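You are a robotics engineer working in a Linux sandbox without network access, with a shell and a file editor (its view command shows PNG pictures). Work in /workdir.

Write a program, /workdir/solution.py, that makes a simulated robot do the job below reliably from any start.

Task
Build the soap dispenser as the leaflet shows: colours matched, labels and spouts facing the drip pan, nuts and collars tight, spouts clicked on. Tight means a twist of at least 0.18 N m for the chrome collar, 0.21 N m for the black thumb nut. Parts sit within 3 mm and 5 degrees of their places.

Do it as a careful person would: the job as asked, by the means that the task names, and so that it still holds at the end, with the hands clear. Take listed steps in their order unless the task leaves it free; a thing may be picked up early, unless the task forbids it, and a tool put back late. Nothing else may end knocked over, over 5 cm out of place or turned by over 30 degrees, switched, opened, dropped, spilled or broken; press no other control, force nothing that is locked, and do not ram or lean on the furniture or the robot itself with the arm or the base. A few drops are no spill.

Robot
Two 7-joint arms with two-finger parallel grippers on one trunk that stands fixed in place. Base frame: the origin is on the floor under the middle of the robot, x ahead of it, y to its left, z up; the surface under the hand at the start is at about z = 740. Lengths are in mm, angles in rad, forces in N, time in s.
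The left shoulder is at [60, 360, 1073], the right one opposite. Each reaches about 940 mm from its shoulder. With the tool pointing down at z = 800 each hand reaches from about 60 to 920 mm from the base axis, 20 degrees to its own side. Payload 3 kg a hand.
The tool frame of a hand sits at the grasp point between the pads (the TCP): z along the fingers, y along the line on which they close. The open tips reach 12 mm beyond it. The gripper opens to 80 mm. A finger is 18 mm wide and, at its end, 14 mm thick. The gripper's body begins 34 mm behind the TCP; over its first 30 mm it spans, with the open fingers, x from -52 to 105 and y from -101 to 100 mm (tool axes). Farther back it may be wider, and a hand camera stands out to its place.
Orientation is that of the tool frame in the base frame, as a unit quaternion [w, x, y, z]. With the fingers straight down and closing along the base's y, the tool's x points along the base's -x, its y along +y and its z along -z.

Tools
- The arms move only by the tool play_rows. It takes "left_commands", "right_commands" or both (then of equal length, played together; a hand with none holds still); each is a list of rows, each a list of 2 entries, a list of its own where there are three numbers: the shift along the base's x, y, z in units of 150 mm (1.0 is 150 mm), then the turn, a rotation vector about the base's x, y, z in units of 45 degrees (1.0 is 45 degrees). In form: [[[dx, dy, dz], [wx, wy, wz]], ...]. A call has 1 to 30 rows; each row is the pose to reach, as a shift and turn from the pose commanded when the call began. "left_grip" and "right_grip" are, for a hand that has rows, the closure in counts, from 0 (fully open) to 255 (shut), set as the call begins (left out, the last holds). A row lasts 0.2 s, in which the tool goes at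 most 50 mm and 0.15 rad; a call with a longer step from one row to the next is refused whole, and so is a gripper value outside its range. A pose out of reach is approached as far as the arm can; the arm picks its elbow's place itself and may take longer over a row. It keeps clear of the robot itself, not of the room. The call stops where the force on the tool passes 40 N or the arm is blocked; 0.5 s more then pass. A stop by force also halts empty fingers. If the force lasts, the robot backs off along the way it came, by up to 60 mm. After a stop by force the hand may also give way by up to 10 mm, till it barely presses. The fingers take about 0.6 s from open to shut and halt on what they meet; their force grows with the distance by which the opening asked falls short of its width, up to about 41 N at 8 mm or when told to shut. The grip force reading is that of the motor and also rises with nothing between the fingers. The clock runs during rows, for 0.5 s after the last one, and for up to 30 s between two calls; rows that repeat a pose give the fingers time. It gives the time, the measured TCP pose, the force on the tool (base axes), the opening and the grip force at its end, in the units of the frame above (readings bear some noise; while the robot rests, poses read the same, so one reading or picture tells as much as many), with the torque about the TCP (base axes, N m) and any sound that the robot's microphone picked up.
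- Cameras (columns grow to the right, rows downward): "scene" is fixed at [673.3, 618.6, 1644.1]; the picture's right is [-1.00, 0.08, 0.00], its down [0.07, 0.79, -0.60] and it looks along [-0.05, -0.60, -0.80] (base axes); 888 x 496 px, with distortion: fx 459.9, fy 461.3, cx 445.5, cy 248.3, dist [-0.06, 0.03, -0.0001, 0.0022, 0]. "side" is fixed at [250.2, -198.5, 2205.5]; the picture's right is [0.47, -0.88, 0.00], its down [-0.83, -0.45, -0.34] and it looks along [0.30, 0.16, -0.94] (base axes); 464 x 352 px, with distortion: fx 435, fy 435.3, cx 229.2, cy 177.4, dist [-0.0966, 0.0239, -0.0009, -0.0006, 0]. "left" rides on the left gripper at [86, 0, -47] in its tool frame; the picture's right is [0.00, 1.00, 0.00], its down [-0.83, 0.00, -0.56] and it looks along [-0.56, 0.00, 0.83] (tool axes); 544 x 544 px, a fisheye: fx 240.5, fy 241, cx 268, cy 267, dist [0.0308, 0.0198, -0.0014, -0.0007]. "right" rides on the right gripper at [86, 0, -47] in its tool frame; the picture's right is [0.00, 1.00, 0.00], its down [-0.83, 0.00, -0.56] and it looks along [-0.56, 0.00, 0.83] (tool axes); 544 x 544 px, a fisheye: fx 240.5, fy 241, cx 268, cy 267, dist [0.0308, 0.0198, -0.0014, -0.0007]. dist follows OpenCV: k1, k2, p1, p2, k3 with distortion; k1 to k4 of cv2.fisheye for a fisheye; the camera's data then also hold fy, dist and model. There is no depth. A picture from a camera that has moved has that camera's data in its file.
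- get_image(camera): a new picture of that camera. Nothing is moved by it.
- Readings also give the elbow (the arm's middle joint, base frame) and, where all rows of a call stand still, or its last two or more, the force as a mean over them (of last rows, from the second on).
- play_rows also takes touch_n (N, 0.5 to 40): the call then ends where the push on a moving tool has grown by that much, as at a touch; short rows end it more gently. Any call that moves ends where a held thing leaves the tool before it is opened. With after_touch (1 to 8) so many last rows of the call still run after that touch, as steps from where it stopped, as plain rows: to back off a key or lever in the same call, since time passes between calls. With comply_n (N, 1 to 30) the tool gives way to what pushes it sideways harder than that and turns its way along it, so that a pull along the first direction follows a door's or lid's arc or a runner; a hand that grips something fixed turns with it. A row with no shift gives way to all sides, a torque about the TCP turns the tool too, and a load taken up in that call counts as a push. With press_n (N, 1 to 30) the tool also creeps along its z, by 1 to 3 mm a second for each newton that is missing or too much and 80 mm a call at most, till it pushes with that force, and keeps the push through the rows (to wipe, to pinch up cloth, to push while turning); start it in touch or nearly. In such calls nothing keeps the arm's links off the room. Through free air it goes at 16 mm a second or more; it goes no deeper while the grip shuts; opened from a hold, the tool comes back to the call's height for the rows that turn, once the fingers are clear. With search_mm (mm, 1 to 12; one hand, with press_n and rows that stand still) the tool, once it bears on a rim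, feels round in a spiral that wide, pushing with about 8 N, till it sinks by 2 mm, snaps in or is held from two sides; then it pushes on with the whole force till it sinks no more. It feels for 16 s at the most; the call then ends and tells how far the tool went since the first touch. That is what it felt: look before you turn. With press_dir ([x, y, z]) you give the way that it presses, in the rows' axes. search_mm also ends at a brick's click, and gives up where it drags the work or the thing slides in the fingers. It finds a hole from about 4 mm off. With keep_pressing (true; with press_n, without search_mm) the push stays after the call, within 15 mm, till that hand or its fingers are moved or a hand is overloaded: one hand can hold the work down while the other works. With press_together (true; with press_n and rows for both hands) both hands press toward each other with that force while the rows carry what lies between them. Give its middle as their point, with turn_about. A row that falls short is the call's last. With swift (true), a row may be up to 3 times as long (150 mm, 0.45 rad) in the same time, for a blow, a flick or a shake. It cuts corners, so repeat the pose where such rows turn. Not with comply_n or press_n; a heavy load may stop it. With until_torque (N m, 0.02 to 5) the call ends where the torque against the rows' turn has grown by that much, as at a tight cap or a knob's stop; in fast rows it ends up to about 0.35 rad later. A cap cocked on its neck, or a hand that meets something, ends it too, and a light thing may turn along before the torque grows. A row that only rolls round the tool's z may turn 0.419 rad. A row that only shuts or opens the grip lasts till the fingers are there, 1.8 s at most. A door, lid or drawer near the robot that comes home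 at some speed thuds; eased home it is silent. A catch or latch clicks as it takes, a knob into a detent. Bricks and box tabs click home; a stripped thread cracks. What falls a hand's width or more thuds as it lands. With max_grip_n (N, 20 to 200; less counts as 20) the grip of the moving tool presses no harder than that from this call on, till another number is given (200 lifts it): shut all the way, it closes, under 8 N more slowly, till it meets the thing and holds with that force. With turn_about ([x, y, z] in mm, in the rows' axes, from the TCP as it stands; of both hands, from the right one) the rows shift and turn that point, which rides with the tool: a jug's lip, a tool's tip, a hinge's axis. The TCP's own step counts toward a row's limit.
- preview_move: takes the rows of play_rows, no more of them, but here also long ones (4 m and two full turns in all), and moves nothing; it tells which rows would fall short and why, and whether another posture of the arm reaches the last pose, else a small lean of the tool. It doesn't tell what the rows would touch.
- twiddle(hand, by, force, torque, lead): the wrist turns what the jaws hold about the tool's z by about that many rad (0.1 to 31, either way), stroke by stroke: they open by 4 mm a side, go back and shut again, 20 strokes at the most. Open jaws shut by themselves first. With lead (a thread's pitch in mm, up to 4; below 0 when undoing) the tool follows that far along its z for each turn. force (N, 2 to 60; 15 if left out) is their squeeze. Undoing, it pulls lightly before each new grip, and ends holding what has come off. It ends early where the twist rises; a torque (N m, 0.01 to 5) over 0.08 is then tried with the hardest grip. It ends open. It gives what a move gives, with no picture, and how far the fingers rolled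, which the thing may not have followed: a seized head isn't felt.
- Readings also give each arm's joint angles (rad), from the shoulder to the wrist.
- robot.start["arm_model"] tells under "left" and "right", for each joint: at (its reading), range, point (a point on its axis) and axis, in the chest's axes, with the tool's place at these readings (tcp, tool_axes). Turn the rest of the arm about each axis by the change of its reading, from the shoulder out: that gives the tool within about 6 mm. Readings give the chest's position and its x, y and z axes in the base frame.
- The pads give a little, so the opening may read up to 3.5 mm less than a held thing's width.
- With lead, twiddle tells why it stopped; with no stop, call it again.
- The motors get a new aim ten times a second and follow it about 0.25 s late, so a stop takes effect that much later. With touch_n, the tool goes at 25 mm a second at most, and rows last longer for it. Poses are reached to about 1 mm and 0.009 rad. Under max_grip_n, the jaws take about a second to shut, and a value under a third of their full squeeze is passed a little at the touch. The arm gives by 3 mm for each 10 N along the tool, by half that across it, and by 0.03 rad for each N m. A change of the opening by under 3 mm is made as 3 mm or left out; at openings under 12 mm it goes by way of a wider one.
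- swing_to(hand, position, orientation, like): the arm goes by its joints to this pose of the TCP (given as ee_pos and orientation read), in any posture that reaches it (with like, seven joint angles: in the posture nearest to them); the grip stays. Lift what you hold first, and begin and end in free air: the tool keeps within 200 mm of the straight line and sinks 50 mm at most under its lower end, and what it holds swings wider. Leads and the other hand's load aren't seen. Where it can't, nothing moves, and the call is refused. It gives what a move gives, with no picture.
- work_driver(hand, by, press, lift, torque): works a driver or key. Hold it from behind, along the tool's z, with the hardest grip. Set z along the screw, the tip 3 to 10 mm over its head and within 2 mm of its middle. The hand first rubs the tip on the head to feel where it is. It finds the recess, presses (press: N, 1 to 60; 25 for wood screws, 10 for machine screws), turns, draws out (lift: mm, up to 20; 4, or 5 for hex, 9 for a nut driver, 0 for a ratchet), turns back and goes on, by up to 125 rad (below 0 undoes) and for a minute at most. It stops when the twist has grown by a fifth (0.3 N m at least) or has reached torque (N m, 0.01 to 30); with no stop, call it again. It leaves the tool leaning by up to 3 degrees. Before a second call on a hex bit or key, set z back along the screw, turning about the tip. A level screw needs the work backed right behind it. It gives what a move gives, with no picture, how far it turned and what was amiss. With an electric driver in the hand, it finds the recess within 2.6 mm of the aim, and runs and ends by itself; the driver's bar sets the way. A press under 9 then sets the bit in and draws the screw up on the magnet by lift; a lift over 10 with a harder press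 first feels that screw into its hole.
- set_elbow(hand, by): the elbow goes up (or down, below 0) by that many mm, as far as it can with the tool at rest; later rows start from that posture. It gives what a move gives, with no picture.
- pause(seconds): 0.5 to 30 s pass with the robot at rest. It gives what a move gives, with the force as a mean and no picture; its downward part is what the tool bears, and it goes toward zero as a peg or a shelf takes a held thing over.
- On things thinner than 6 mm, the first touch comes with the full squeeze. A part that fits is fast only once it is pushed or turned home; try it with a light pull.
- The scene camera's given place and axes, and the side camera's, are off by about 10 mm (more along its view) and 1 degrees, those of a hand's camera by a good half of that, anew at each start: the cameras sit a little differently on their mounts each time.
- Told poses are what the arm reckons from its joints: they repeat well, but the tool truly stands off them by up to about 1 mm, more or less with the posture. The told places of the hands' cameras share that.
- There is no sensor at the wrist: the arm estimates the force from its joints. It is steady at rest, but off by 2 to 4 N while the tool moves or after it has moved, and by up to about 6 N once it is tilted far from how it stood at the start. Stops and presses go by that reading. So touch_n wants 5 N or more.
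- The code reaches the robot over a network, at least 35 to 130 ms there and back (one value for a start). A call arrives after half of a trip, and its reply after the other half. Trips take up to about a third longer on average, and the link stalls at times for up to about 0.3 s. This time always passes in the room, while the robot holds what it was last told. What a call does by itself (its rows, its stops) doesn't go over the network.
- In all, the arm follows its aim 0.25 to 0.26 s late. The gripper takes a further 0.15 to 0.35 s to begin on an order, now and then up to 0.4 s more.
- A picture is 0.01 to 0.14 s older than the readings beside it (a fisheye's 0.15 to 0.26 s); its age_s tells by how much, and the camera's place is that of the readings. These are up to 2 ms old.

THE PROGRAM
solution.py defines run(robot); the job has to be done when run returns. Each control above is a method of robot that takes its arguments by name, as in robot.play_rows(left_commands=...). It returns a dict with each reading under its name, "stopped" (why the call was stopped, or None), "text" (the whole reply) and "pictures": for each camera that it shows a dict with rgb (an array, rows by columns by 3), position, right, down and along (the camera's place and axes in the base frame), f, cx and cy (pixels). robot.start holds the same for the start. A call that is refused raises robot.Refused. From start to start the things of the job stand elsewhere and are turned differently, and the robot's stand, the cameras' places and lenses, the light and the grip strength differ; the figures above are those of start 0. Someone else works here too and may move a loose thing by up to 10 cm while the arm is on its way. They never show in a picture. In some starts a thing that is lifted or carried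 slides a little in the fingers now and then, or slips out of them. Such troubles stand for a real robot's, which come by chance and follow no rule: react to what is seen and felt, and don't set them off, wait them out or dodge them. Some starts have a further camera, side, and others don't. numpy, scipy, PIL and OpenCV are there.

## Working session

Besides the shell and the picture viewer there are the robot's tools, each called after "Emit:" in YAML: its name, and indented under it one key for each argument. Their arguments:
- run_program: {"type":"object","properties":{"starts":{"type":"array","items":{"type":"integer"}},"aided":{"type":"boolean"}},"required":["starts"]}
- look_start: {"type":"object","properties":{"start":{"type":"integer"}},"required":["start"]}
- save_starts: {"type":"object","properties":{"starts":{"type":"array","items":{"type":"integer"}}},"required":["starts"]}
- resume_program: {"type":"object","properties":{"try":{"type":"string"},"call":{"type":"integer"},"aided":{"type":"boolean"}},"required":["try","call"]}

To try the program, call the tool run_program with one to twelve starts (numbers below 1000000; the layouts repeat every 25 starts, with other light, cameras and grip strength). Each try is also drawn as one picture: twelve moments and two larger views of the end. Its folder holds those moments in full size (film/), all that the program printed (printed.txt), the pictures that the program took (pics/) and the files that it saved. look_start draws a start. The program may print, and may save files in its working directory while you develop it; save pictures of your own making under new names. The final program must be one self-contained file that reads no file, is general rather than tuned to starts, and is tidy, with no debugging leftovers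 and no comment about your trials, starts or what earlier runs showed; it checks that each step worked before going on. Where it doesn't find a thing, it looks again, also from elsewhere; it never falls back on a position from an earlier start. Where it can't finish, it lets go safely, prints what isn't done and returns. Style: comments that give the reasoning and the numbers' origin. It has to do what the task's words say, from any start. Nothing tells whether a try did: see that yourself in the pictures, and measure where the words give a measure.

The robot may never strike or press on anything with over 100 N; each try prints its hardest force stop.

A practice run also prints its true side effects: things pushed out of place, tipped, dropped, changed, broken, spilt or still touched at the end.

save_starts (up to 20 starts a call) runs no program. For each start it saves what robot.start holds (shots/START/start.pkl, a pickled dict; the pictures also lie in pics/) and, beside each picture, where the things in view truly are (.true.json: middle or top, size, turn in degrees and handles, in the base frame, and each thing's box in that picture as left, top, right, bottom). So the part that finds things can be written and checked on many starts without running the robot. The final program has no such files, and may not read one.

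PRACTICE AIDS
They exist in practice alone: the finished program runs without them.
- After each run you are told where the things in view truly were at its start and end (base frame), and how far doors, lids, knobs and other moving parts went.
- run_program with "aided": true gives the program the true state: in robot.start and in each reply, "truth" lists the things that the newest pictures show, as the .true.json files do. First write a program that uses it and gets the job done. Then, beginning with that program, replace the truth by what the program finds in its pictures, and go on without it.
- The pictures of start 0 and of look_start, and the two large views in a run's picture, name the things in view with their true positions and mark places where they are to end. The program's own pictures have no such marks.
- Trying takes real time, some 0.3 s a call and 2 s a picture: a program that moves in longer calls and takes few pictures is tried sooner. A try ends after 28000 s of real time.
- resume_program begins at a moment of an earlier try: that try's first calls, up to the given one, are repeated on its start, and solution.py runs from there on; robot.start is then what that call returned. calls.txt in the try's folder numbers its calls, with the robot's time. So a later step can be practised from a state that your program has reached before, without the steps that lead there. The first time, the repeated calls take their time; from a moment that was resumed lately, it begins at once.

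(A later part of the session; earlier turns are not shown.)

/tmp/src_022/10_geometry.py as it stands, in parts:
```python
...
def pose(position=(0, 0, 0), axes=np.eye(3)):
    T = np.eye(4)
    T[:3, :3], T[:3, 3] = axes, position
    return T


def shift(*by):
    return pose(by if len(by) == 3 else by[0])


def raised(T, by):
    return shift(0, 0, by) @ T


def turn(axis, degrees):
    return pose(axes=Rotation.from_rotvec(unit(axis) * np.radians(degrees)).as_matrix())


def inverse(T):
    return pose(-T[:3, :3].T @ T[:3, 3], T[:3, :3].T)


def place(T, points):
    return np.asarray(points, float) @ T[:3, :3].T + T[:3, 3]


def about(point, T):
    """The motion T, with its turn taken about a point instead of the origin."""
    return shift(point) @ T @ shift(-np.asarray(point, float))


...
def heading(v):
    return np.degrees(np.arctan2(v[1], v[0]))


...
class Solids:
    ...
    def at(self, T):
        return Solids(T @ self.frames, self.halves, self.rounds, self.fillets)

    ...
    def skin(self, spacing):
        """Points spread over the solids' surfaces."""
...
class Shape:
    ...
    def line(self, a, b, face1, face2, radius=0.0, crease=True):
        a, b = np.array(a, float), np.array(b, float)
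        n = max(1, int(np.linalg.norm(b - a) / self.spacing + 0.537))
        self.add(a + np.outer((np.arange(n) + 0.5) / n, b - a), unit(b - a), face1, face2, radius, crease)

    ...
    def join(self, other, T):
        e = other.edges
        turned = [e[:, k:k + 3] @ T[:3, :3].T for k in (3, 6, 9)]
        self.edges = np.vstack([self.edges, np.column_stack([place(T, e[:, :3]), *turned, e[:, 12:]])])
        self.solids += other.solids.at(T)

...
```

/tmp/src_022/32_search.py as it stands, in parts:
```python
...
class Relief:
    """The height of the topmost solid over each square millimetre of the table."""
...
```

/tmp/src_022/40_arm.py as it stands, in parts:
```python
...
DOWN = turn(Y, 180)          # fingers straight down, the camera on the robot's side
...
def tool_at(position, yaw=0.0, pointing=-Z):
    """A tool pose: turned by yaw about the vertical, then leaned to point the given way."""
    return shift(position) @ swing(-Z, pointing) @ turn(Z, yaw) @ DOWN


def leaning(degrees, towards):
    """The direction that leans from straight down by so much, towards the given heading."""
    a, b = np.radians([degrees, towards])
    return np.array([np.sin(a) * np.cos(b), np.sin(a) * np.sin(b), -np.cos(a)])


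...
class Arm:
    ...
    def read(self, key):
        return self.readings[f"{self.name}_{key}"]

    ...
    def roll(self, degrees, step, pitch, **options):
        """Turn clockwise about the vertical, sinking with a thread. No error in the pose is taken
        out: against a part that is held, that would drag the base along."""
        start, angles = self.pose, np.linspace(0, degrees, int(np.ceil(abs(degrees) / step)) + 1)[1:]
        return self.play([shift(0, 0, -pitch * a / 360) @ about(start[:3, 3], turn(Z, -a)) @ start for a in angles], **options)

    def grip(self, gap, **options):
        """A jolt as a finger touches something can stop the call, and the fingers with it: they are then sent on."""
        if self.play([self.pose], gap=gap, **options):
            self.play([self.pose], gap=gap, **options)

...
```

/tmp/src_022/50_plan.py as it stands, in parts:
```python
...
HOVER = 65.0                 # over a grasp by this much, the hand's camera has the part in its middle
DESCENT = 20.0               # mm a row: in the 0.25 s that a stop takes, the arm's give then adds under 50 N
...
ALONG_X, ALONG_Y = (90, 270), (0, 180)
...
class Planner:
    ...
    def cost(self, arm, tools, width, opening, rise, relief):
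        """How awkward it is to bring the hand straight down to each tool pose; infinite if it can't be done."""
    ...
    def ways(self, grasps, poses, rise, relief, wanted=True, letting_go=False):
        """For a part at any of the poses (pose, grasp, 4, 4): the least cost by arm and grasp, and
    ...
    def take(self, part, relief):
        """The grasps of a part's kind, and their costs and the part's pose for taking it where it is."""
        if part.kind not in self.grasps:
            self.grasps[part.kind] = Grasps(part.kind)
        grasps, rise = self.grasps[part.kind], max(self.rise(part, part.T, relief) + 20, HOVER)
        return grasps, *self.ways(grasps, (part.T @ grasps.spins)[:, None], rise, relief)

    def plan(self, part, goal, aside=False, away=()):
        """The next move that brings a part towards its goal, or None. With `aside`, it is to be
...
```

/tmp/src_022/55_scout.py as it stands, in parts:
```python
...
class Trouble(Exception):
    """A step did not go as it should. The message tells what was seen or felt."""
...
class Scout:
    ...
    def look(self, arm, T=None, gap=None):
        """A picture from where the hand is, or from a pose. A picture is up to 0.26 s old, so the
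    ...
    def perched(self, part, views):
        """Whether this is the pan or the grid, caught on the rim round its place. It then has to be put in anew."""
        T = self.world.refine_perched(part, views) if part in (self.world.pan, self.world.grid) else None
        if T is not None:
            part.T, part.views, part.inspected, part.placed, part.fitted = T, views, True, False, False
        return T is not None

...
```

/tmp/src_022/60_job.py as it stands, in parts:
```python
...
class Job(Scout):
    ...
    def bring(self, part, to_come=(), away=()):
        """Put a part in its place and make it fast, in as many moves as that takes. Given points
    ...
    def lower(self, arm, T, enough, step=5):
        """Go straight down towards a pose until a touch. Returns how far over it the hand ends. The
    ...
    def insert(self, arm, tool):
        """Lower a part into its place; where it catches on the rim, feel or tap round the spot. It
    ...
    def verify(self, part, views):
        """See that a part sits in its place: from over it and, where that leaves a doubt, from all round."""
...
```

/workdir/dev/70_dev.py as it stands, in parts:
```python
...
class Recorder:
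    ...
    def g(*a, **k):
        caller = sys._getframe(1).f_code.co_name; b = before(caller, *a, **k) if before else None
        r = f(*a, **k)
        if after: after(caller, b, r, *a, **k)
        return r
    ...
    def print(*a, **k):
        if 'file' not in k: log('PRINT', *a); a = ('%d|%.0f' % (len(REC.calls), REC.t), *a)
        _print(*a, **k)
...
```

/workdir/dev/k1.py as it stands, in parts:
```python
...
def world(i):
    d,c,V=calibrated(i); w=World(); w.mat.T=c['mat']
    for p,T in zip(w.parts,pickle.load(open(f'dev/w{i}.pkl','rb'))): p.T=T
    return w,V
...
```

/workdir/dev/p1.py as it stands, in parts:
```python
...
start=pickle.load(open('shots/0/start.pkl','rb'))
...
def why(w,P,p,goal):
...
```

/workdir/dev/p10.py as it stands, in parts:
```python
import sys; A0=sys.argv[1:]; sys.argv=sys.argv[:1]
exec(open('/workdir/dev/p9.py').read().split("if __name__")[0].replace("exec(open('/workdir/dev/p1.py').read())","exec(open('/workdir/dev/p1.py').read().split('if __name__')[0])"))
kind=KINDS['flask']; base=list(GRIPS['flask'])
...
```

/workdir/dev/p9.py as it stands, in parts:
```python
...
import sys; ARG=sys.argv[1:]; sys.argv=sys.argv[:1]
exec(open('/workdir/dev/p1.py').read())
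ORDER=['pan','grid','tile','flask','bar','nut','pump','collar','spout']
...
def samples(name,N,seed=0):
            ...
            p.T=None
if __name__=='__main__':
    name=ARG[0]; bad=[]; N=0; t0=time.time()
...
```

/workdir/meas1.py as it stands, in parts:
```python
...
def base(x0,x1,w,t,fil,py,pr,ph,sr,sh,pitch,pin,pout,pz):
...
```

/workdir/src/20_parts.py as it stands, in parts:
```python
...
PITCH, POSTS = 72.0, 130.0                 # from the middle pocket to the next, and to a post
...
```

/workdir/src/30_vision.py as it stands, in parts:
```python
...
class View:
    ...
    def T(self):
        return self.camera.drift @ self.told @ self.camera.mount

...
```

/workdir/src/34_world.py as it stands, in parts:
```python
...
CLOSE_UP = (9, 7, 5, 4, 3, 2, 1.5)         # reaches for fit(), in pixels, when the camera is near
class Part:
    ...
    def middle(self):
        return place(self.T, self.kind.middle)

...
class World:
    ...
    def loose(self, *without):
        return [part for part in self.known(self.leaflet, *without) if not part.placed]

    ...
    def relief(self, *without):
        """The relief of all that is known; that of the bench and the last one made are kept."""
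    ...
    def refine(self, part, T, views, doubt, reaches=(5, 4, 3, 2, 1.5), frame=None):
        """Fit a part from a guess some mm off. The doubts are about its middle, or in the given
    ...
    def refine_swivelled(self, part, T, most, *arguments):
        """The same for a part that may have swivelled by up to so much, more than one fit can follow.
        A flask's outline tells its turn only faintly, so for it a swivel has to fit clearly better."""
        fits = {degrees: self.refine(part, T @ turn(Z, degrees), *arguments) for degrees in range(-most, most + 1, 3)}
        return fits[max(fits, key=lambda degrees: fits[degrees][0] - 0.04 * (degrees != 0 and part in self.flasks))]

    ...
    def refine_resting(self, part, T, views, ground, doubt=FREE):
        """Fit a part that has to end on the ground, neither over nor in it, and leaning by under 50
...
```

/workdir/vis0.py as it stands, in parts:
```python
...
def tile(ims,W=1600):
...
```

```bash
cd /workdir && cat > /tmp/e2.py <<'EOF'
import sys; sys.path.insert(0,'dev'); from sub import sub
# several guesses
sub(34, '''    def refine_swivelled(self, part, T, most, *arguments):
        """The same for a part that may have swivelled by up to so much, more than one fit can follow.
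        A flask's outline tells its turn only faintly, so for it a swivel has to fit clearly better."""
        fits = {degrees: self.refine(part, T @ turn(Z, degrees), *arguments) for degrees in range(-most, most + 1, 3)}
        return fits[max(fits, key=lambda degrees: fits[degrees][0] - 0.04 * (degrees != 0 and part in self.flasks))]
''', '''    def refine_swivelled(self, part, T, most, *arguments):
        """The same for a part that may have swivelled by up to so much, more than one fit can follow.
        A flask's outline tells its turn only faintly, so for it a swivel has to fit clearly better."""
        fits = {degrees: self.refine(part, T @ turn(Z, degrees), *arguments) for degrees in range(-most, most + 1, 3)}
        return fits[max(fits, key=lambda degrees: fits[degrees][0] - 0.04 * (degrees != 0 and part in self.flasks))]
''')
sub(60, '''        evidence, seen = self.world.refine_swivelled(part, T, swivel, [view], (0.7, 0.3, 4, 0.3, 5, 0.5), CLOSE_UP, pose(arm.pose[:3, 3], axes))
''', '''        how = [view], (0.7, 0.3, 4, 0.3, 5, 0.5), CLOSE_UP, pose(arm.pose[:3, 3], axes)
        # One fit follows a slide of some 3 mm; after 16 mm little is left between the pads.
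        fits = [self.world.refine_swivelled(part, raised(T, -slide), swivel, *how) for slide in range(0, 17, 4)]
        evidence, seen = max(fits, key=lambda result: result[0] - 0.04 * (result is not fits[0]))
''')
# pan
sub(60, '''            # A grid that catches at one end tips in the fingers, which then get within 4.5 mm.
            over, allowed = self.lower(arm, raised(aim, -7), 9, 3) - 7, 3 if kind.name == "grid" else min(kind.entry / 2, 5)
            # Feeling round bears on the rim all the while, so it is only for parts that go into the base itself.
            if not radius and allowed <= over < kind.entry + 5 and kind.name in ("pan", "tile", "nut"):
''', '''            # A pan or a grid that catches at one end tips in the fingers, which then get within 2 or 4.5 mm.
            over, allowed = self.lower(arm, raised(aim, -7), 9, 3) - 7, {"pan": 1.5, "grid": 3}.get(kind.name, min(kind.entry / 2, 5))
            # Feeling round bears on the rim all the while, so it is only for small parts that go onto the base itself.
            if not radius and allowed <= over < kind.entry + 5 and kind.name in ("tile", "nut"):
''')
sub(50, '''    "pan": [grip((-22, y, 9.5), 4.5, 2.5, ALONG_X, 42, (14,), abs(y) / 25) for y in (0, -35, 35)]''',
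        '''    "pan": [grip((-22, y, 10), 4, 2.5, ALONG_X, 42, (14,), abs(y) / 25) for y in (0, -35, 35)]''')
sub(60, '''            if self.perched(part, views):
                raise Trouble("it is caught on the rim")
''', '''            if self.perched(part.host, views) or self.perched(part, views):
                raise Trouble("it is caught on the rim")
''')
# bar
sub(34, '''            if R[2, 2] < 0.99:
                results += [self.refine_resting(part, about(middle, turn(axis, k)) @ T, views, ground)
                            for axis in (X, Y) for k in (0, 10, -10)]
''', '''            if R[2, 2] < 0.99:
                results += [self.refine_resting(part, about(middle, turn(axis, k)) @ T, views, ground)
                            for axis in (X, Y) for k in (0, 10, -10)]
            if part is self.bar:           # its sides and two of its holes also fit one hole further on
                results += [self.refine_resting(part, T @ shift(0, k * PITCH, 0), views, ground) for k in (1, -1)]
''')
sub(60, '''        if not part.upright and not part.inspected:
''', '''        if not part.inspected and not part.placed and (part.misses or not part.upright):
''')
# point
sub(34, '''        self.turned = 0.0                  # how far it has been screwed on
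''', '''        self.turned = 0.0                  # how far it has been screwed on
        self.slack = 0.0                   # by how much it fell short of the hand's last turn to point it
''')
sub(60, '''        arm, tool = self.arms[a], start[a, g] @ grasps.T[g]
        self.look(arm, raised(tool, HOVER), grasps.opening[g])
        if self.lower(arm, tool, 1.5) < 2.5:
            arm.grip(0, max_grip_n=30)
            arm.roll(part.yaw, 2, 0)
            arm.grip(grasps.opening[g])
        arm.line(raised(arm.pose, HOVER), DESCENT, rest=2)
        self.verify(part, [self.look(arm)])
''', '''        arm, tool, yaw = self.arms[a], start[a, g] @ grasps.T[g], part.yaw
        self.look(arm, raised(tool, HOVER), grasps.opening[g])
        if self.lower(arm, tool, 1.5) < 2.5:
            arm.grip(0, max_grip_n=30)
            arm.roll(yaw + np.sign(yaw) * part.slack, 2, 0)
            arm.grip(grasps.opening[g])
        arm.line(raised(arm.pose, HOVER), DESCENT, rest=2)
        self.verify(part, [self.look(arm)])
        part.slack = np.clip(part.slack + np.sign(yaw) * part.yaw, 0, 12)
''')
EOF
python /tmp/e2.py; cat dev/p1.py | head -40; grep -n "def raised" -A6 src/10_geometry.py
```

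```text
exec(open('/workdir/dev/env.py').read())
start=pickle.load(open('shots/0/start.pkl','rb'))
def setup(i):
    c=pickle.load(open('/workdir/dev/cal.pkl','rb'))[i]; w=World(); w.mat.T=c['mat']
    for p,T in zip(w.parts,pickle.load(open(f'dev/w{i}.pkl','rb'))): p.T=T
    arms=[Arm(None,start,h,start['arm_model'][h]) for h in('left','right')]
    return w,Planner(w,arms)
def desc(T): return '%.0f'%angle_between(T[:3,2],-Z)
def why(w,P,p,goal):
    g=G[p.kind]; rel=w.relief(p); o=''
    for nm,T,want in(('take',p.T,np.ones(len(g.T),bool)),('put',goal,g.fine)):
        c,_=P.ways(g,(T@g.spins)[:,None],85,rel,want,nm=='put')
        if np.isfinite(c).any(): o+=' %s ok'%nm; continue
        tools=((T@g.spins)[:,None]@g.T[want]).reshape(-1,4,4); wd=np.tile(g.width[want],len(g.spins)); op=np.tile(g.opening[want],len(g.spins)); best=None
        for arm in P.arms:
            k=np.flatnonzero(arm.reaches(tools)&(tools[:,2,2]<-.45))
            if not len(k): continue
            pts=P.hand_points(arm,tools[k],wd[k],op[k]); d=np.concatenate([pts[:,:P.fingers,2]-rel.at(pts[:,:P.fingers],2)-.1,pts[:,P.fingers:,2]-rel.at(pts[:,P.fingers:],4)-3],1); j=d.min(1).argmax(); q=pts[j,d[j].argmin()]
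            near=min(w.known(p),key=lambda x:x.solids.distance(q[None])[0]); dn=near.solids.distance(q[None])[0]
            r=(d[j].min(),arm.name[0],desc(tools[k[j]]),'fing' if d[j].argmin()<P.fingers else 'body' if d[j].argmin()<len(P.points) else 'wrist',near.name if dn<12 else 'bench',q.round())
            if best is None or r[0]>best[0]: best=r
        o+=' %s at %s t%.0f %s'%(nm,p.middle.round(),angle_between(p.T[:3,2],Z),'unreachable' if best is None else '%.1f %s %s %s %s %s'%best)
    return o+'\n'
def sim(i,verbose=False):
    w,P=setup(i); B=w.base; P.grasps=G; rng=np.random.default_rng(i); t0=time.time(); out=[]; n=0
    for f in w.flasks: f.T=f.T@turn(Z,90*rng.integers(4))
    def do(p,goal,mat=False):
        nonlocal n
        s=''
        for k in range(5):
            t=time.time(); m=P.plan(p,goal,mat); t=time.time()-t
            if m is None: s+='NONE'+why(w,P,p,goal); break
            s+='%s%s>%s%s%s '%(m.arm.name[0],desc(m.start@m.grasp),desc(m.to@m.grasp),'' if m.final else '@%d,%d'%(m.to[0,3],m.to[1,3]-B.T[1,3]),'(%.0fs)'%t if t>3 else ''); n+=1
            p.T=m.to
            if not m.final:
                rest=p.kind.nearest_rest(m.to); R=m.to@inverse(rest); p.T=about(p.middle,swing(R[:3,2],Z))@p.T; p.T=raised(p.T,748-place(p.T,p.kind.skin)[:,2].min())
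            if m.final or mat: break
        if 'NONE' in s and not mat: p.T=goal
        if verbose or 'NONE' in s or k>1 or (m.cost>9 and not mat) or 's)' in s: out.append((p.tone or '')[:1]+p.kind.name[:3]+':'+s)
    do(w.pan,B.T@shift(-70,0,0)); do(w.grid,w.pan.T@shift(0,0,4))
35:def raised(T, by):
36-    return shift(0, 0, by) @ T
37-
38-
39-def turn(axis, degrees):
40-    return pose(axes=Rotation.from_rotvec(unit(axis) * np.radians(degrees)).as_matrix())
41-
```

```bash
cd /workdir && cat > /tmp/e3.py <<'EOF'
import sys; sys.path.insert(0,'dev'); from sub import sub
sub(60, '''            if self.perched(part.host, views) or self.perched(part, views):
''', '''            if self.perched(part, views) | self.perched(part.host, views):
''')
sub(60, '''        """A move for the part; if there is none, a loose part that is in the way is set aside first."""
''', '''        """A move for the part; a loose part that lies on it or is in the way is set aside first."""
        for other in self.world.loose(part):
            on_it = other.middle[2] > part.middle[2] and Relief(part.solids).at(other.middle) > 0
            if on_it and self.planner.plan(other, other.seat, True, [part.middle]):
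                self.bring(other, away=[part.middle])
                return None
''')
EOF
python /tmp/e3.py; cat > dev/p11.py <<'EOF'
# for fallen poses with no take: can a shut hand's tip reach the top of the part (drag)?
import sys; A0=sys.argv[1:]; sys.argv=sys.argv[:1]
exec(open('/workdir/dev/p9.py').read().split("if __name__")[0].replace("exec(open('/workdir/dev/p1.py').read())","exec(open('/workdir/dev/p1.py').read().split('if __name__')[0])"))
Rs=np.array([tool_at((0,0,0),yaw,leaning(l,t)) for yaw in range(0,360,20) for l,t in [(0,0)]+[(l,t) for l in (15,30,45,58) for t in range(0,360,30)]])
tip=np.array([(x,y,12.25) for x in (-9,9) for y in (-14.5,14.5)])
low=np.array([place(R,tip)[place(R,tip)[:,2]<place(R,tip)[:,2].min()+.1].mean(0) for R in Rs])
for name in A0[0].split(','):
    N=bad=ok=0; t0=time.time(); o=[]
    for w,P,p,goal in samples(name,int(A0[1])):
        N+=1; rel=w.relief(p)
        if np.isfinite(P.take(p,rel)[1].min()): continue
        bad+=1; own=Relief(p.solids); skin=place(p.T,p.kind.skin); top=skin[skin[:,2]>own.at(skin,3)-2]; top=top[np.linspace(0,len(top)-1,8).astype(int)]
        best=np.inf
        for q in top:
            tools=Rs.copy(); tools[:,:3,3]=q-low
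            for arm in P.arms: best=min(best,P.cost(arm,tools,0,0,50,rel).min())
            if np.isfinite(best): break
        ok+=np.isfinite(best)
        o.append('%s%.0f,%.0f,%.0f'%('+' if np.isfinite(best) else '-',p.middle[0],p.middle[1]-w.base.T[1,3],p.middle[2]))
    print(name,'no take',bad,'of',N,'drag',ok,'%.0fs'%(time.time()-t0)); print(' '.join(sorted(o)),flush=True)
EOF
(python dev/p11.py tile,flask,nut 100 > /tmp/o1.txt 2>&1 &  python dev/p11.py pump,collar,spout 100 > /tmp/o2.txt 2>&1; wait); cat /tmp/o1.txt /tmp/o2.txt
```

```text
tile no take 47 of 100 drag 45 16s
+642,118,750 +643,-44,750 +643,125,750 +658,283,754 +666,218,750 +667,51,756 +668,228,750 +672,45,766 +704,57,775 +719,-104,772 +727,25,781 +731,-276,750 +745,-159,757 +747,-46,780 +750,18,781 +752,174,750 +756,14,788 +758,-113,775 +766,-10,784 +768,-295,754 +770,-182,750 +785,-2,781 +788,68,774 +800,-67,779 +801,-218,750 +806,-200,750 +809,-247,750 +811,127,762 +832,50,774 +834,-51,750 +834,20,773 +836,172,750 +838,167,750 +839,-46,750 +850,174,750 +851,-164,750 +855,-96,761 +857,194,750 +857,64,750 +860,-140,750 +861,-36,750 +865,-82,757 +867,-24,750 +875,111,760 +878,254,750 -871,37,750 -873,2,750
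flask no take 19 of 100 drag 19 16s
+745,-138,789 +771,-222,779 +806,-200,772 +817,37,794 +829,-53,800 +835,164,780 +839,25,780 +841,2,794 +845,-21,779 +857,37,772 +858,-14,772 +859,-85,793 +861,149,772 +868,-0,772 +873,2,772 +874,48,777 +875,46,777 +878,-97,785 +879,269,772
nut no take 34 of 100 drag 18 19s
+637,165,761 +665,-67,761 +695,-162,761 +719,-17,788 +724,-124,768 +732,27,786 +737,177,761 +740,51,797 +745,-161,756 +746,-49,796 +770,-182,756 +785,173,756 +801,-218,756 +809,-247,756 +836,172,761 +837,167,761 +850,174,756 +861,-141,761 -806,-200,756 -817,45,784 -834,-51,756 -834,51,756 -835,19,756 -839,-46,756 -839,-8,756 -851,-164,756 -854,-97,768 -857,64,756 -861,-36,756 -865,-80,761 -867,-23,761 -871,37,761 -873,3,761 -876,107,773
pump no take 28 of 101 drag 17 19s
+625,47,755 +636,-72,756 +644,-65,756 +649,75,756 +684,45,779 +698,95,781 +708,-210,756 +714,7,792 +739,-140,769 +739,-142,770 +769,-224,759 +806,-200,756 +813,211,756 +819,249,756 +838,155,756 +859,150,757 +875,-89,770 -825,100,777 -839,-46,756 -847,-16,756 -849,-165,757 -857,37,756 -858,-21,765 -865,-83,764 -869,-0,756 -872,3,755 -876,45,761 -876,46,761
collar no take 25 of 101 drag 6 20s
+747,-46,794 +809,-247,756 +815,-248,757 +861,149,756 +870,181,756 +879,-92,768 -806,-200,757 -822,31,783 -825,-107,765 -828,101,763 -829,62,763 -834,-12,756 -835,19,756 -839,-46,757 -844,25,756 -847,-17,756 -849,6,756 -851,-164,757 -857,37,756 -858,-14,757 -865,-180,756 -865,-84,763 -868,-0,756 -873,2,757 -875,43,756
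spout no take 30 of 104 drag 17 18s
+704,57,782 +712,13,790 +718,-100,777 +723,-18,789 +733,22,788 +745,188,756 +750,-190,756 +752,174,756 +753,198,758 +771,-182,756 +772,-215,761 +797,202,756 +800,-221,756 +836,172,756 +838,167,756 +851,-164,756 +858,195,758 -833,53,758 -835,19,756 -841,-111,761 -855,-100,765 -857,64,760 -860,-140,756 -864,-37,756 -866,-86,763 -867,-24,756 -870,111,763 -871,37,756 -873,2,756 -879,-191,758
```

```bash
cd /workdir && cat > dev/p12.py <<'EOF'
import sys; A0=sys.argv[1:]; sys.argv=sys.argv[:1]
exec(open('/workdir/dev/p9.py').read().split("if __name__")[0].replace("exec(open('/workdir/dev/p1.py').read())","exec(open('/workdir/dev/p1.py').read().split('if __name__')[0])"))
for name in A0[0].split(','):
    for w,P,p,goal in samples(name,int(A0[1])):
        rel=w.relief(p)
        if np.isfinite(P.take(p,rel)[1].min()) or p.middle[0]>float(A0[2]): continue
        print(name,'y0 %.0f'%w.base.T[1,3],'h%.0f'%heading(p.T[:3,2]),why(w,P,p,goal).split(' put')[0])
EOF
python dev/p12.py tile,nut,pump 100 760
```

```text
tile y0 -60 h108  take at [666. 158. 750.] t90 -8.6 r 14 fing bench [626. 149. 748.]
tile y0 -60 h170  take at [ 758. -172.  775.] t109 -7.6 r 36 fing base [ 743. -203.  753.]
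tile y0 -60 h122  take at [704.  -3. 775.] t88 -1.8 r 37 fing pan [734.  25. 772.]
tile y0 40 h148  take at [750.  57. 781.] t105 -6.6 r 58 fing grid [715.  30. 777.]
tile y0 -60 h-65  take at [658. 223. 754.] t98 -0.7 l 10 fing bench [633. 212. 756.]
tile y0 -60 h107  take at [ 745. -220.  757.] t67 -80.6 r 51 fing base [ 780. -199.  770.]
tile y0 -10 h112  take at [668. 218. 750.] t90 -8.1 l 7 fing bench [627. 218. 749.]
tile y0 -60 h-8  take at [756. -46. 788.] t110 -0.1 l 29 fing base [766. -15. 780.]
tile y0 -110 h-142  take at [672. -65. 766.] t94 -5.4 l 33 fing bench [654. -37. 743.]
tile y0 -60 h-147  take at [752. 114. 750.] t90 -11.6 l 28 fing base [756.  78. 748.]
tile y0 -61 h102  take at [ 719. -165.  772.] t67 -0.1 r 6 fing base [ 754. -147.  781.]
tile y0 -61 h135  take at [ 747. -107.  780.] t100 -0.8 r 26 fing orange tile [750. -81. 787.]
tile y0 -61 h-72  take at [643.  64. 750.] t90 -11.4 r 41 fing base [681.  78. 749.]
tile y0 -9 h-34  take at [727.  16. 781.] t98 -11.9 r 55 fing pan [737.  54. 762.]
tile y0 -10 h63  take at [642. 108. 750.] t90 -7.4 l 28 fing base [683.  98. 753.]
tile y0 -9 h70  take at [ 731. -285.  750.] t90 -5.4 r 21 fing bench [ 774. -291.  752.]
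tile y0 -10 h-107  take at [643. -54. 750.] t90 -2.7 l 35 fing pan [688. -84. 771.]
tile y0 -10 h-13  take at [667.  41. 756.] t66 -1.7 l 18 fing base [682.  75. 758.]
nut y0 -160 h-7  take at [737.  17. 761.] t90 -3.9 l 19 fing bench [734.  47. 744.]
nut y0 -60 h-39  take at [ 745. -221.  756.] t180 -8.3 r 35 body bench [ 699. -327.  743.]
nut y0 -110 h-67  take at [ 665. -178.  761.] t90 -8.3 r 43 fing bench [ 641. -187.  740.]
nut y0 -61 h-75  take at [ 746. -110.  796.] t156 -9.5 l 46 fing orange tile [747. -81. 779.]
nut y0 -9 h60  take at [732.  18. 786.] t76 -15.3 r 49 body bench [640.  55. 736.]
nut y0 -10 h-46  take at [740.  41. 797.] t78 -30.5 l 57 fing green flask [761.  55. 825.]
nut y0 -9 h135  take at [719. -26. 788.] t147 -1.8 l 26 fing grid [711. -54. 770.]
nut y0 -60 h160  take at [ 695. -222.  761.] t90 -3.9 r 19 fing bench [ 691. -252.  744.]
nut y0 -110 h-154  take at [637.  54. 761.] t90 -0.0 l 28 fing bench [627.  70. 757.]
nut y0 -110 h146  take at [ 724. -234.  768.] t0 -0.8 r 35 fing pan [ 703. -205.  773.]
pump y0 -61 h72  take at [ 708. -271.  756.] t84 -0.7 r 21 fing base [ 701. -206.  759.]
pump y0 40 h-13  take at [698. 135. 781.] t78 -57.2 r 49 fing green flask [761. 141. 798.]
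pump y0 -60 h65  take at [ 636. -132.  756.] t84 -0.0 l 32 fing bench [640. -68. 748.]
pump y0 -60 h-63  take at [ 644. -125.  756.] t84 -3.6 r 44 fing base [ 692. -159.  762.]
pump y0 -9 h52  take at [684.  36. 779.] t82 -3.4 l 53 fing pan [706.  87. 771.]
pump y0 -10 h-64  take at [ 739. -150.  769.] t106 -5.1 r 14 fing bench [ 742. -213.  743.]
pump y0 -10 h-21  take at [625.  37. 755.] t82 -5.8 l 39 fing pan [689.  35. 768.]
pump y0 -10 h63  take at [714.  -3. 792.] t106 -45.2 r 62 body bench [654.  69. 706.]
pump y0 -60 h59  take at [649.  15. 756.] t84 -1.7 l 45 fing base [685.  54. 758.]
pump y0 -110 h-31  take at [ 739. -252.  770.] t104 -54.6 r 55 body bench [ 730. -357.  696.]
```

```bash
cd /workdir && sed -n 60,258p src/10_geometry.py
```

```text
def rotation_vector(T):
    return Rotation.from_matrix(T[:3, :3]).as_rotvec()


def unscrew(T):
    return np.r_[T[:3, 3], rotation_vector(T)]


def angle_between(a, b):
    return np.degrees(np.arccos(np.clip(unit(a) @ unit(b), -1, 1)))


def swing(a, b):
    """The shortest turn that takes direction a to direction b."""
    axis = np.cross(a, b)
    if np.linalg.norm(axis) < 1e-9:
        axis = np.cross(a, X if abs(unit(a)[0]) < 0.9 else Y)
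    return turn(axis, angle_between(a, b))


def apart(A, B):
    """How far two poses differ: (mm, degrees)."""
    return np.linalg.norm(A[:3, 3] - B[:3, 3]), np.degrees(np.linalg.norm(rotation_vector(inverse(A) @ B)))


def heading(v):
    return np.degrees(np.arctan2(v[1], v[0]))


def wrap(degrees):
    return (degrees + 180) % 360 - 180


class Solids:
    """Boxes and cylinders (round about their z). They hide things and stand in the hand's way."""

    def __init__(self, frames=(), halves=(), rounds=(), fillets=()):
        self.frames = np.array(frames, float).reshape(-1, 4, 4)
        self.halves = np.array(halves, float).reshape(-1, 3)
        self.rounds = np.array(rounds, bool)
        self.fillets = np.array(fillets, float)

    def __add__(self, other):
        return Solids(*(np.concatenate([getattr(self, k), getattr(other, k)])
                        for k in ("frames", "halves", "rounds", "fillets")))

    def at(self, T):
        return Solids(T @ self.frames, self.halves, self.rounds, self.fillets)

    def only(self, keep):
        return Solids(self.frames[keep], self.halves[keep], self.rounds[keep], self.fillets[keep])

    def local(self, points):
        return (points[None] - self.frames[:, None, :3, 3]) @ self.frames[:, :3, :3]

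    def distance(self, points):
        """For each point, the distance to the nearest solid; below 0 inside one."""
        if not len(self.frames) or not len(points):
            return np.full(len(points), 1e3)
        p = np.abs(self.local(points))
        q = p - self.halves[:, None]
        r = self.rounds
        q[r, :, 0] = np.hypot(p[r, :, 0], p[r, :, 1]) - self.halves[r, :1]
        q[r, :, 1] = -1e3
        outside = np.sqrt((np.maximum(q, 0) ** 2).sum(-1))
        return (outside + np.minimum(q.max(-1), 0)).min(0)

    def cut(self, points, ends, grow):
        """Where the ways from the points to the ends enter and leave each solid, from 0 to 1."""
        half = np.maximum(self.halves + np.reshape(grow, (-1, 1)), 0.05)[:, None]
        a = self.local(points)
        d = self.local(ends) - a
        d[np.abs(d) < 1e-9] = 1e-9
        t0, t1 = (-half - a) / d, (half - a) / d
        enter, leave = np.minimum(t0, t1).max(-1), np.maximum(t0, t1).min(-1)
        r = self.rounds
        if r.any():
            aa, dd = a[r, :, :2], d[r, :, :2]
            qa, qb = (dd * dd).sum(-1), (aa * dd).sum(-1)
            disc = qb * qb - qa * ((aa * aa).sum(-1) - half[r, :, 0] ** 2)
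            root = np.sqrt(np.maximum(disc, 0))
            enter[r] = np.where(disc > 0, np.maximum(enter[r], (-qb - root) / qa), np.inf)
            leave[r] = np.minimum(leave[r], (-qb + root) / qa)
        return enter, leave

    def hide(self, points, eye, grow=0.0):
        """Which of the points cannot be seen from the eye."""
        if not len(self.frames) or not len(points):
            return np.zeros(len(points), bool)
        # Only solids near the bundle of sight lines need the exact test.
        middle = points.mean(0)
        to_eye = eye - middle
        centres = self.frames[:, :3, 3] - middle
        along = np.clip(centres @ to_eye / (to_eye @ to_eye), 0, 1)
        off = np.linalg.norm(centres - along[:, None] * to_eye, axis=1)
        spread = np.linalg.norm(points - middle, axis=1).max()
        near = self.only(off < spread + np.linalg.norm(self.halves, axis=1) + abs(grow))
        # A solid shrinks by a little more than its fillet takes off a corner (0.3 r), so that it
        # does not hide its own edges.
        enter, leave = near.cut(points, eye[None], grow - 0.2 - 0.32 * near.fillets)
        return ((enter < leave) & (leave > 0) & (enter < 1)).any(0)

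    def skin(self, spacing):
        """Points spread over the solids' surfaces."""
        out = []
        for frame, half, is_round in zip(self.frames, self.halves, self.rounds):
            axes = [np.linspace(-h, h, int(np.ceil(2 * h / spacing)) + 1) for h in half]
            if is_round:
                rings = [(half[0], z) for z in axes[2]]
                rings += [(r, z) for r in np.arange(0, half[0] - 1, spacing) for z in (-half[2], half[2])]
                for r, z in rings:
                    a = np.linspace(0, 2 * np.pi, int(2 * np.pi * r / spacing) + 4, endpoint=False)
                    out.append(place(frame, np.stack([r * np.cos(a), r * np.sin(a), z + 0 * a], 1)))
            else:
                p = np.stack(np.meshgrid(*axes), -1).reshape(-1, 3)
                out.append(place(frame, p[(np.abs(p) > half - 1e-6).any(1)]))
        return np.concatenate(out) if out else np.zeros((0, 3))


class Shape:
    """A part's model: points along the edges that pictures show, and the solids it is made of.

    Each edge point has a tangent, the normals of the two faces that meet there, and a radius by
    which the edge is rounded. The side of a cylinder is its axis with that radius and no faces.
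    """

    def __init__(self, spacing=2.5):
        self.spacing = spacing
        self.edges = np.zeros((0, 14))
        self.solids = Solids()

    def add(self, points, tangent, face1, face2, radius=0.0, crease=True):
        n = len(points)
        columns = [np.broadcast_to(c, (n, 3)) for c in (points, tangent, face1, face2)]
        self.edges = np.vstack([self.edges, np.column_stack(columns + [np.full(n, radius), np.full(n, crease)])])

    def line(self, a, b, face1, face2, radius=0.0, crease=True):
        a, b = np.array(a, float), np.array(b, float)
        n = max(1, int(np.linalg.norm(b - a) / self.spacing + 0.537))
        self.add(a + np.outer((np.arange(n) + 0.5) / n, b - a), unit(b - a), face1, face2, radius, crease)

    def ring(self, radius, z, up, outward=1, fillet=0.0, centre=(0, 0), crease=True):
        """The rim of a cylinder's end (facing up or down), or of a hole in it (outward = -1)."""
        n = max(10, int(2 * np.pi * radius / self.spacing + 0.537))
        a = (np.arange(n) + 0.5) * 2 * np.pi / n
        out = np.stack([np.cos(a), np.sin(a), 0 * a], 1)
        self.add(out * (radius - outward * fillet) + [*centre, z - up * fillet], np.cross(Z, out),
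                 outward * out, up * Z, fillet, crease)

    def block(self, low, high, fillet=0.0, frame=np.eye(4), is_round=False):
        low, high = np.array(low, float), np.array(high, float)
        self.solids += Solids([frame @ shift((low + high) / 2)], [(high - low) / 2], [is_round], [fillet])

    def box(self, low, high, fillet=0.0, frame=np.eye(4), crease=True, foot=True, solid=True):
        if solid:
            self.block(low, high, fillet, frame)
        inner = np.array([np.add(low, fillet), np.subtract(high, fillet)], float)
        for k, i, j in itertools.product(range(3), range(2), range(2)):
            u, v = (k + 1) % 3, (k + 2) % 3
            ends = inner.copy()
            ends[:, u], ends[:, v] = inner[i, u], inner[j, v]
            if foot or ends[1, 2] > inner[0, 2]:
                self.line(*place(frame, ends), (2 * i - 1) * frame[:3, u], (2 * j - 1) * frame[:3, v], fillet, crease)

    def cylinder(self, radius, z0, z1, fillet=0.0, centre=(0, 0), ends=(-1, 1), sides=True):
        cx, cy = centre
        self.block((cx - radius, cy - radius, z0), (cx + radius, cy + radius, z1), fillet, is_round=True)
        for up in ends:
            self.ring(radius, z1 if up > 0 else z0, up, 1, fillet, centre)
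        if sides:
            bottom, top = (cx, cy, z0 + fillet), (cx, cy, z1 - fillet)
            self.line(bottom, top, 0 * Z, 0 * Z, radius)
            self.line(top, bottom, 0 * Z, 0 * Z, radius)

    def join(self, other, T):
        e = other.edges
        turned = [e[:, k:k + 3] @ T[:3, :3].T for k in (3, 6, 9)]
        self.edges = np.vstack([self.edges, np.column_stack([place(T, e[:, :3]), *turned, e[:, 12:]])])
        self.solids += other.solids.at(T)

    def contour(self, T, eye):
        """The edges that face the eye: points, tangents, outward normals, and which are outline."""
        e = self.edges
        points, tangent, face1, face2, radius = e[:, :3], e[:, 3:6], e[:, 6:9], e[:, 9:12], e[:, 12:13]
        sight = place(inverse(T), eye) - points
        across = sight - tangent * (sight * tangent).sum(1, keepdims=True)
        side = unit(np.cross(tangent, sight))
        both = face1 + face2
        side[(side * both).sum(1) < 0] *= -1
        front1, front2 = (face1 * sight).sum(1) > 0, (face2 * sight).sum(1) > 0
        outline = (front1 != front2) | ~both.any(1)
        # A rounded edge shows where the sight line grazes it.
        sine = np.minimum(radius / np.linalg.norm(across, axis=1, keepdims=True), 0.9)
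        grazed = side * np.sqrt(1 - sine ** 2) + unit(across) * sine
        points = points + radius * np.where(outline[:, None], grazed, unit(both))
        keep = outline | (front1 & front2 & (e[:, 13] > 0))
        R = T[:3, :3]
        return place(T, points[keep]), tangent[keep] @ R.T, side[keep] @ R.T, outline[keep], np.flatnonzero(keep)
```

```bash
cd /workdir && cat > dev/p13.py <<'EOF'
# improvised grasps: coverage of the poses that have no usual take
import sys; A0=sys.argv[1:]; sys.argv=sys.argv[:1]
exec(open('/workdir/dev/p9.py').read().split("if __name__")[0].replace("exec(open('/workdir/dev/p1.py').read())","exec(open('/workdir/dev/p1.py').read().split('if __name__')[0])"))
def improvise(part, relief, N=60, SL=6):
    skin = place(part.T, part.kind.skin[::len(part.kind.skin) // 700 + 1])
    anchors = skin[np.random.default_rng(0).permutation(len(skin))[:N]] + Z
    rows = []
    for yaw, lean, roll in itertools.product(range(0, 180, 15), range(-56, 57, 14), range(-24, 25, 12)):
        R = turn(Z, yaw) @ turn(X, roll) @ turn(Y, lean) @ DOWN
        at = (anchors - place(R, (-9 * np.sign(lean), 0, 12.25))) @ R[:3, :3]
        x, y, z = (skin @ R[:3, :3] - at[:, None]).transpose(2, 0, 1)
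        def span(half, low, high):
            inside = (np.abs(x) < half) & (z > low) & (z < high)
            return np.where(inside, y, 1e3).min(1), np.where(inside, y, -1e3).max(1)
        (a, b), (c, d), (e, f) = span(9, -7, 12.25), span(6, -5, 10), span(13, -36, 16)
        good = (d - c > 2) & ((f - e) - (d - c) < SL) & (b - a < 68) & ~((z < -30) & (np.abs(x) < 26)).any(1)
        for k in np.flatnonzero(good):
            T = R @ shift(at[k] + (0, (a[k] + b[k]) / 2, 0))
            lever = np.linalg.norm(np.cross(part.middle - T[:3, 3], R[:3, 1]))
            rows.append((T, b[k] - a[k], lever / 15 + ((f - e) - (d - c))[k] / 2))
    if not rows: return None
    T, width, cost = map(np.array, zip(*rows))
    tips = np.array([(x, y, 12.25) for x in (-9, 9) for y in (-19, -5, 5, 19)])
    pts = tips + np.sign(tips[:, 1])[:, None] * Y * width[:, None, None] / 2
    pts = pts @ T[:, :3, :3].transpose(0, 2, 1) + T[:, None, :3, 3]
    k = np.flatnonzero((pts[..., 2] > relief.at(pts, 2) + 0.1).all(1))
    T, width, cost = T[k], width[k], cost[k]
    return types.SimpleNamespace(T=inverse(part.T) @ np.r_[T, T @ turn(Z, 180)], width=np.tile(width, 2), opening=np.tile(width + 10, 2), cost=np.tile(cost, 2)), len(rows)
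if __name__=='__main__':
  for name in A0[0].split(','):
    N=bad=ok=0; t0=time.time(); o=[]; ns=[]
    for w,P,p,goal in samples(name,int(A0[1])):
        N+=1; rel=w.relief(p)
        if np.isfinite(P.take(p,rel)[1].min()): continue
        bad+=1; g,n=improvise(p,rel); ns.append((n,len(g.T)))
        best=P.ways(g,p.T[None,None],HOVER,rel)[0].min() if len(g.T) else np.inf
        ok+=np.isfinite(best)
        o.append('%s%.0f,%.0f,%.0f'%('+' if np.isfinite(best) else '-',p.middle[0],p.middle[1]-w.base.T[1,3],p.middle[2])+('(%.0f)'%best if np.isfinite(best) else ''))
    print(name,'no take',bad,'of',N,'improvised',ok,'%.0fs'%(time.time()-t0),np.mean(ns,0)); print(' '.join(sorted(o)),flush=True)
EOF
(python dev/p13.py tile,flask,nut 100 > /tmp/o1.txt 2>&1 &  python dev/p13.py pump,collar,spout 100 > /tmp/o2.txt 2>&1; wait); cat /tmp/o1.txt /tmp/o2.txt
```

```text
tile no take 47 of 100 improvised 27 28s [720.17 357.06]
+642,118,750(1) +643,-44,750(1) +643,125,750(1) +658,283,754(2) +666,218,750(1) +667,51,756(1) +668,228,750(1) +672,45,766(2) +704,57,775(1) +719,-104,772(4) +727,25,781(1) +731,-276,750(1) +745,-159,757(3) +747,-46,780(4) +750,18,781(2) +752,174,750(2) +756,14,788(2) +758,-113,775(9) +766,-10,784(2) +768,-295,754(3) +770,-182,750(3) +785,-2,781(1) +800,-67,779(4) +834,-51,750(1) +851,-164,750(7) +855,-96,761(5) +857,194,750(5) -788,68,774 -801,-218,750 -806,-200,750 -809,-247,750 -811,127,762 -832,50,774 -834,20,773 -836,172,750 -838,167,750 -839,-46,750 -850,174,750 -857,64,750 -860,-140,750 -861,-36,750 -865,-82,757 -867,-24,750 -871,37,750 -873,2,750 -875,111,760 -878,254,750
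flask no take 19 of 100 improvised 15 27s [1690.47 2734.42]
+745,-138,789(4) +771,-222,779(4) +806,-200,772(6) +817,37,794(4) +829,-53,800(6) +835,164,780(5) +839,25,780(9) +841,2,794(4) +845,-21,779(9) +858,-14,772(7) +861,149,772(6) +873,2,772(7) +875,46,777(6) +878,-97,785(5) +879,269,772(4) -857,37,772 -859,-85,793 -868,-0,772 -874,48,777
nut no take 34 of 100 improvised 17 58s [14253.56  9957.88]
+637,165,761(1) +665,-67,761(1) +695,-162,761(1) +719,-17,788(4) +724,-124,768(4) +732,27,786(5) +737,177,761(2) +740,51,797(4) +745,-161,756(7) +746,-49,796(5) +770,-182,756(6) +785,173,756(5) +801,-218,756(5) +809,-247,756(5) +836,172,761(6) +837,167,761(3) +850,174,756(5) -806,-200,756 -817,45,784 -834,-51,756 -834,51,756 -835,19,756 -839,-46,756 -839,-8,756 -851,-164,756 -854,-97,768 -857,64,756 -861,-141,761 -861,-36,756 -865,-80,761 -867,-23,761 -871,37,761 -873,3,761 -876,107,773
pump no take 28 of 101 improvised 15 27s [2900.68 2282.93]
+625,47,755(1) +636,-72,756(1) +644,-65,756(1) +649,75,756(2) +684,45,779(2) +698,95,781(2) +708,-210,756(1) +714,7,792(6) +739,-140,769(6) +739,-142,770(6) +769,-224,759(4) +813,211,756(3) +819,249,756(1) +838,155,756(4) +875,-89,770(7) -806,-200,756 -825,100,777 -839,-46,756 -847,-16,756 -849,-165,757 -857,37,756 -858,-21,765 -859,150,757 -865,-83,764 -869,-0,756 -872,3,755 -876,45,761 -876,46,761
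collar no take 25 of 101 improvised 6 38s [11617.32  4277.52]
+747,-46,794(5) +809,-247,756(4) +815,-248,757(6) +861,149,756(8) +870,181,756(4) +879,-92,768(4) -806,-200,757 -822,31,783 -825,-107,765 -828,101,763 -829,62,763 -834,-12,756 -835,19,756 -839,-46,757 -844,25,756 -847,-17,756 -849,6,756 -851,-164,757 -857,37,756 -858,-14,757 -865,-180,756 -865,-84,763 -868,-0,756 -873,2,757 -875,43,756
spout no take 30 of 104 improvised 16 48s [7170.8  5940.33]
+704,57,782(4) +712,13,790(4) +718,-100,777(5) +723,-18,789(5) +733,22,788(8) +745,188,756(2) +750,-190,756(4) +752,174,756(5) +753,198,758(2) +771,-182,756(5) +772,-215,761(2) +797,202,756(2) +800,-221,756(8) +836,172,756(5) +838,167,756(6) +858,195,758(3) -833,53,758 -835,19,756 -841,-111,761 -851,-164,756 -855,-100,765 -857,64,760 -860,-140,756 -864,-37,756 -866,-86,763 -867,-24,756 -870,111,763 -871,37,756 -873,2,756 -879,-191,758
```

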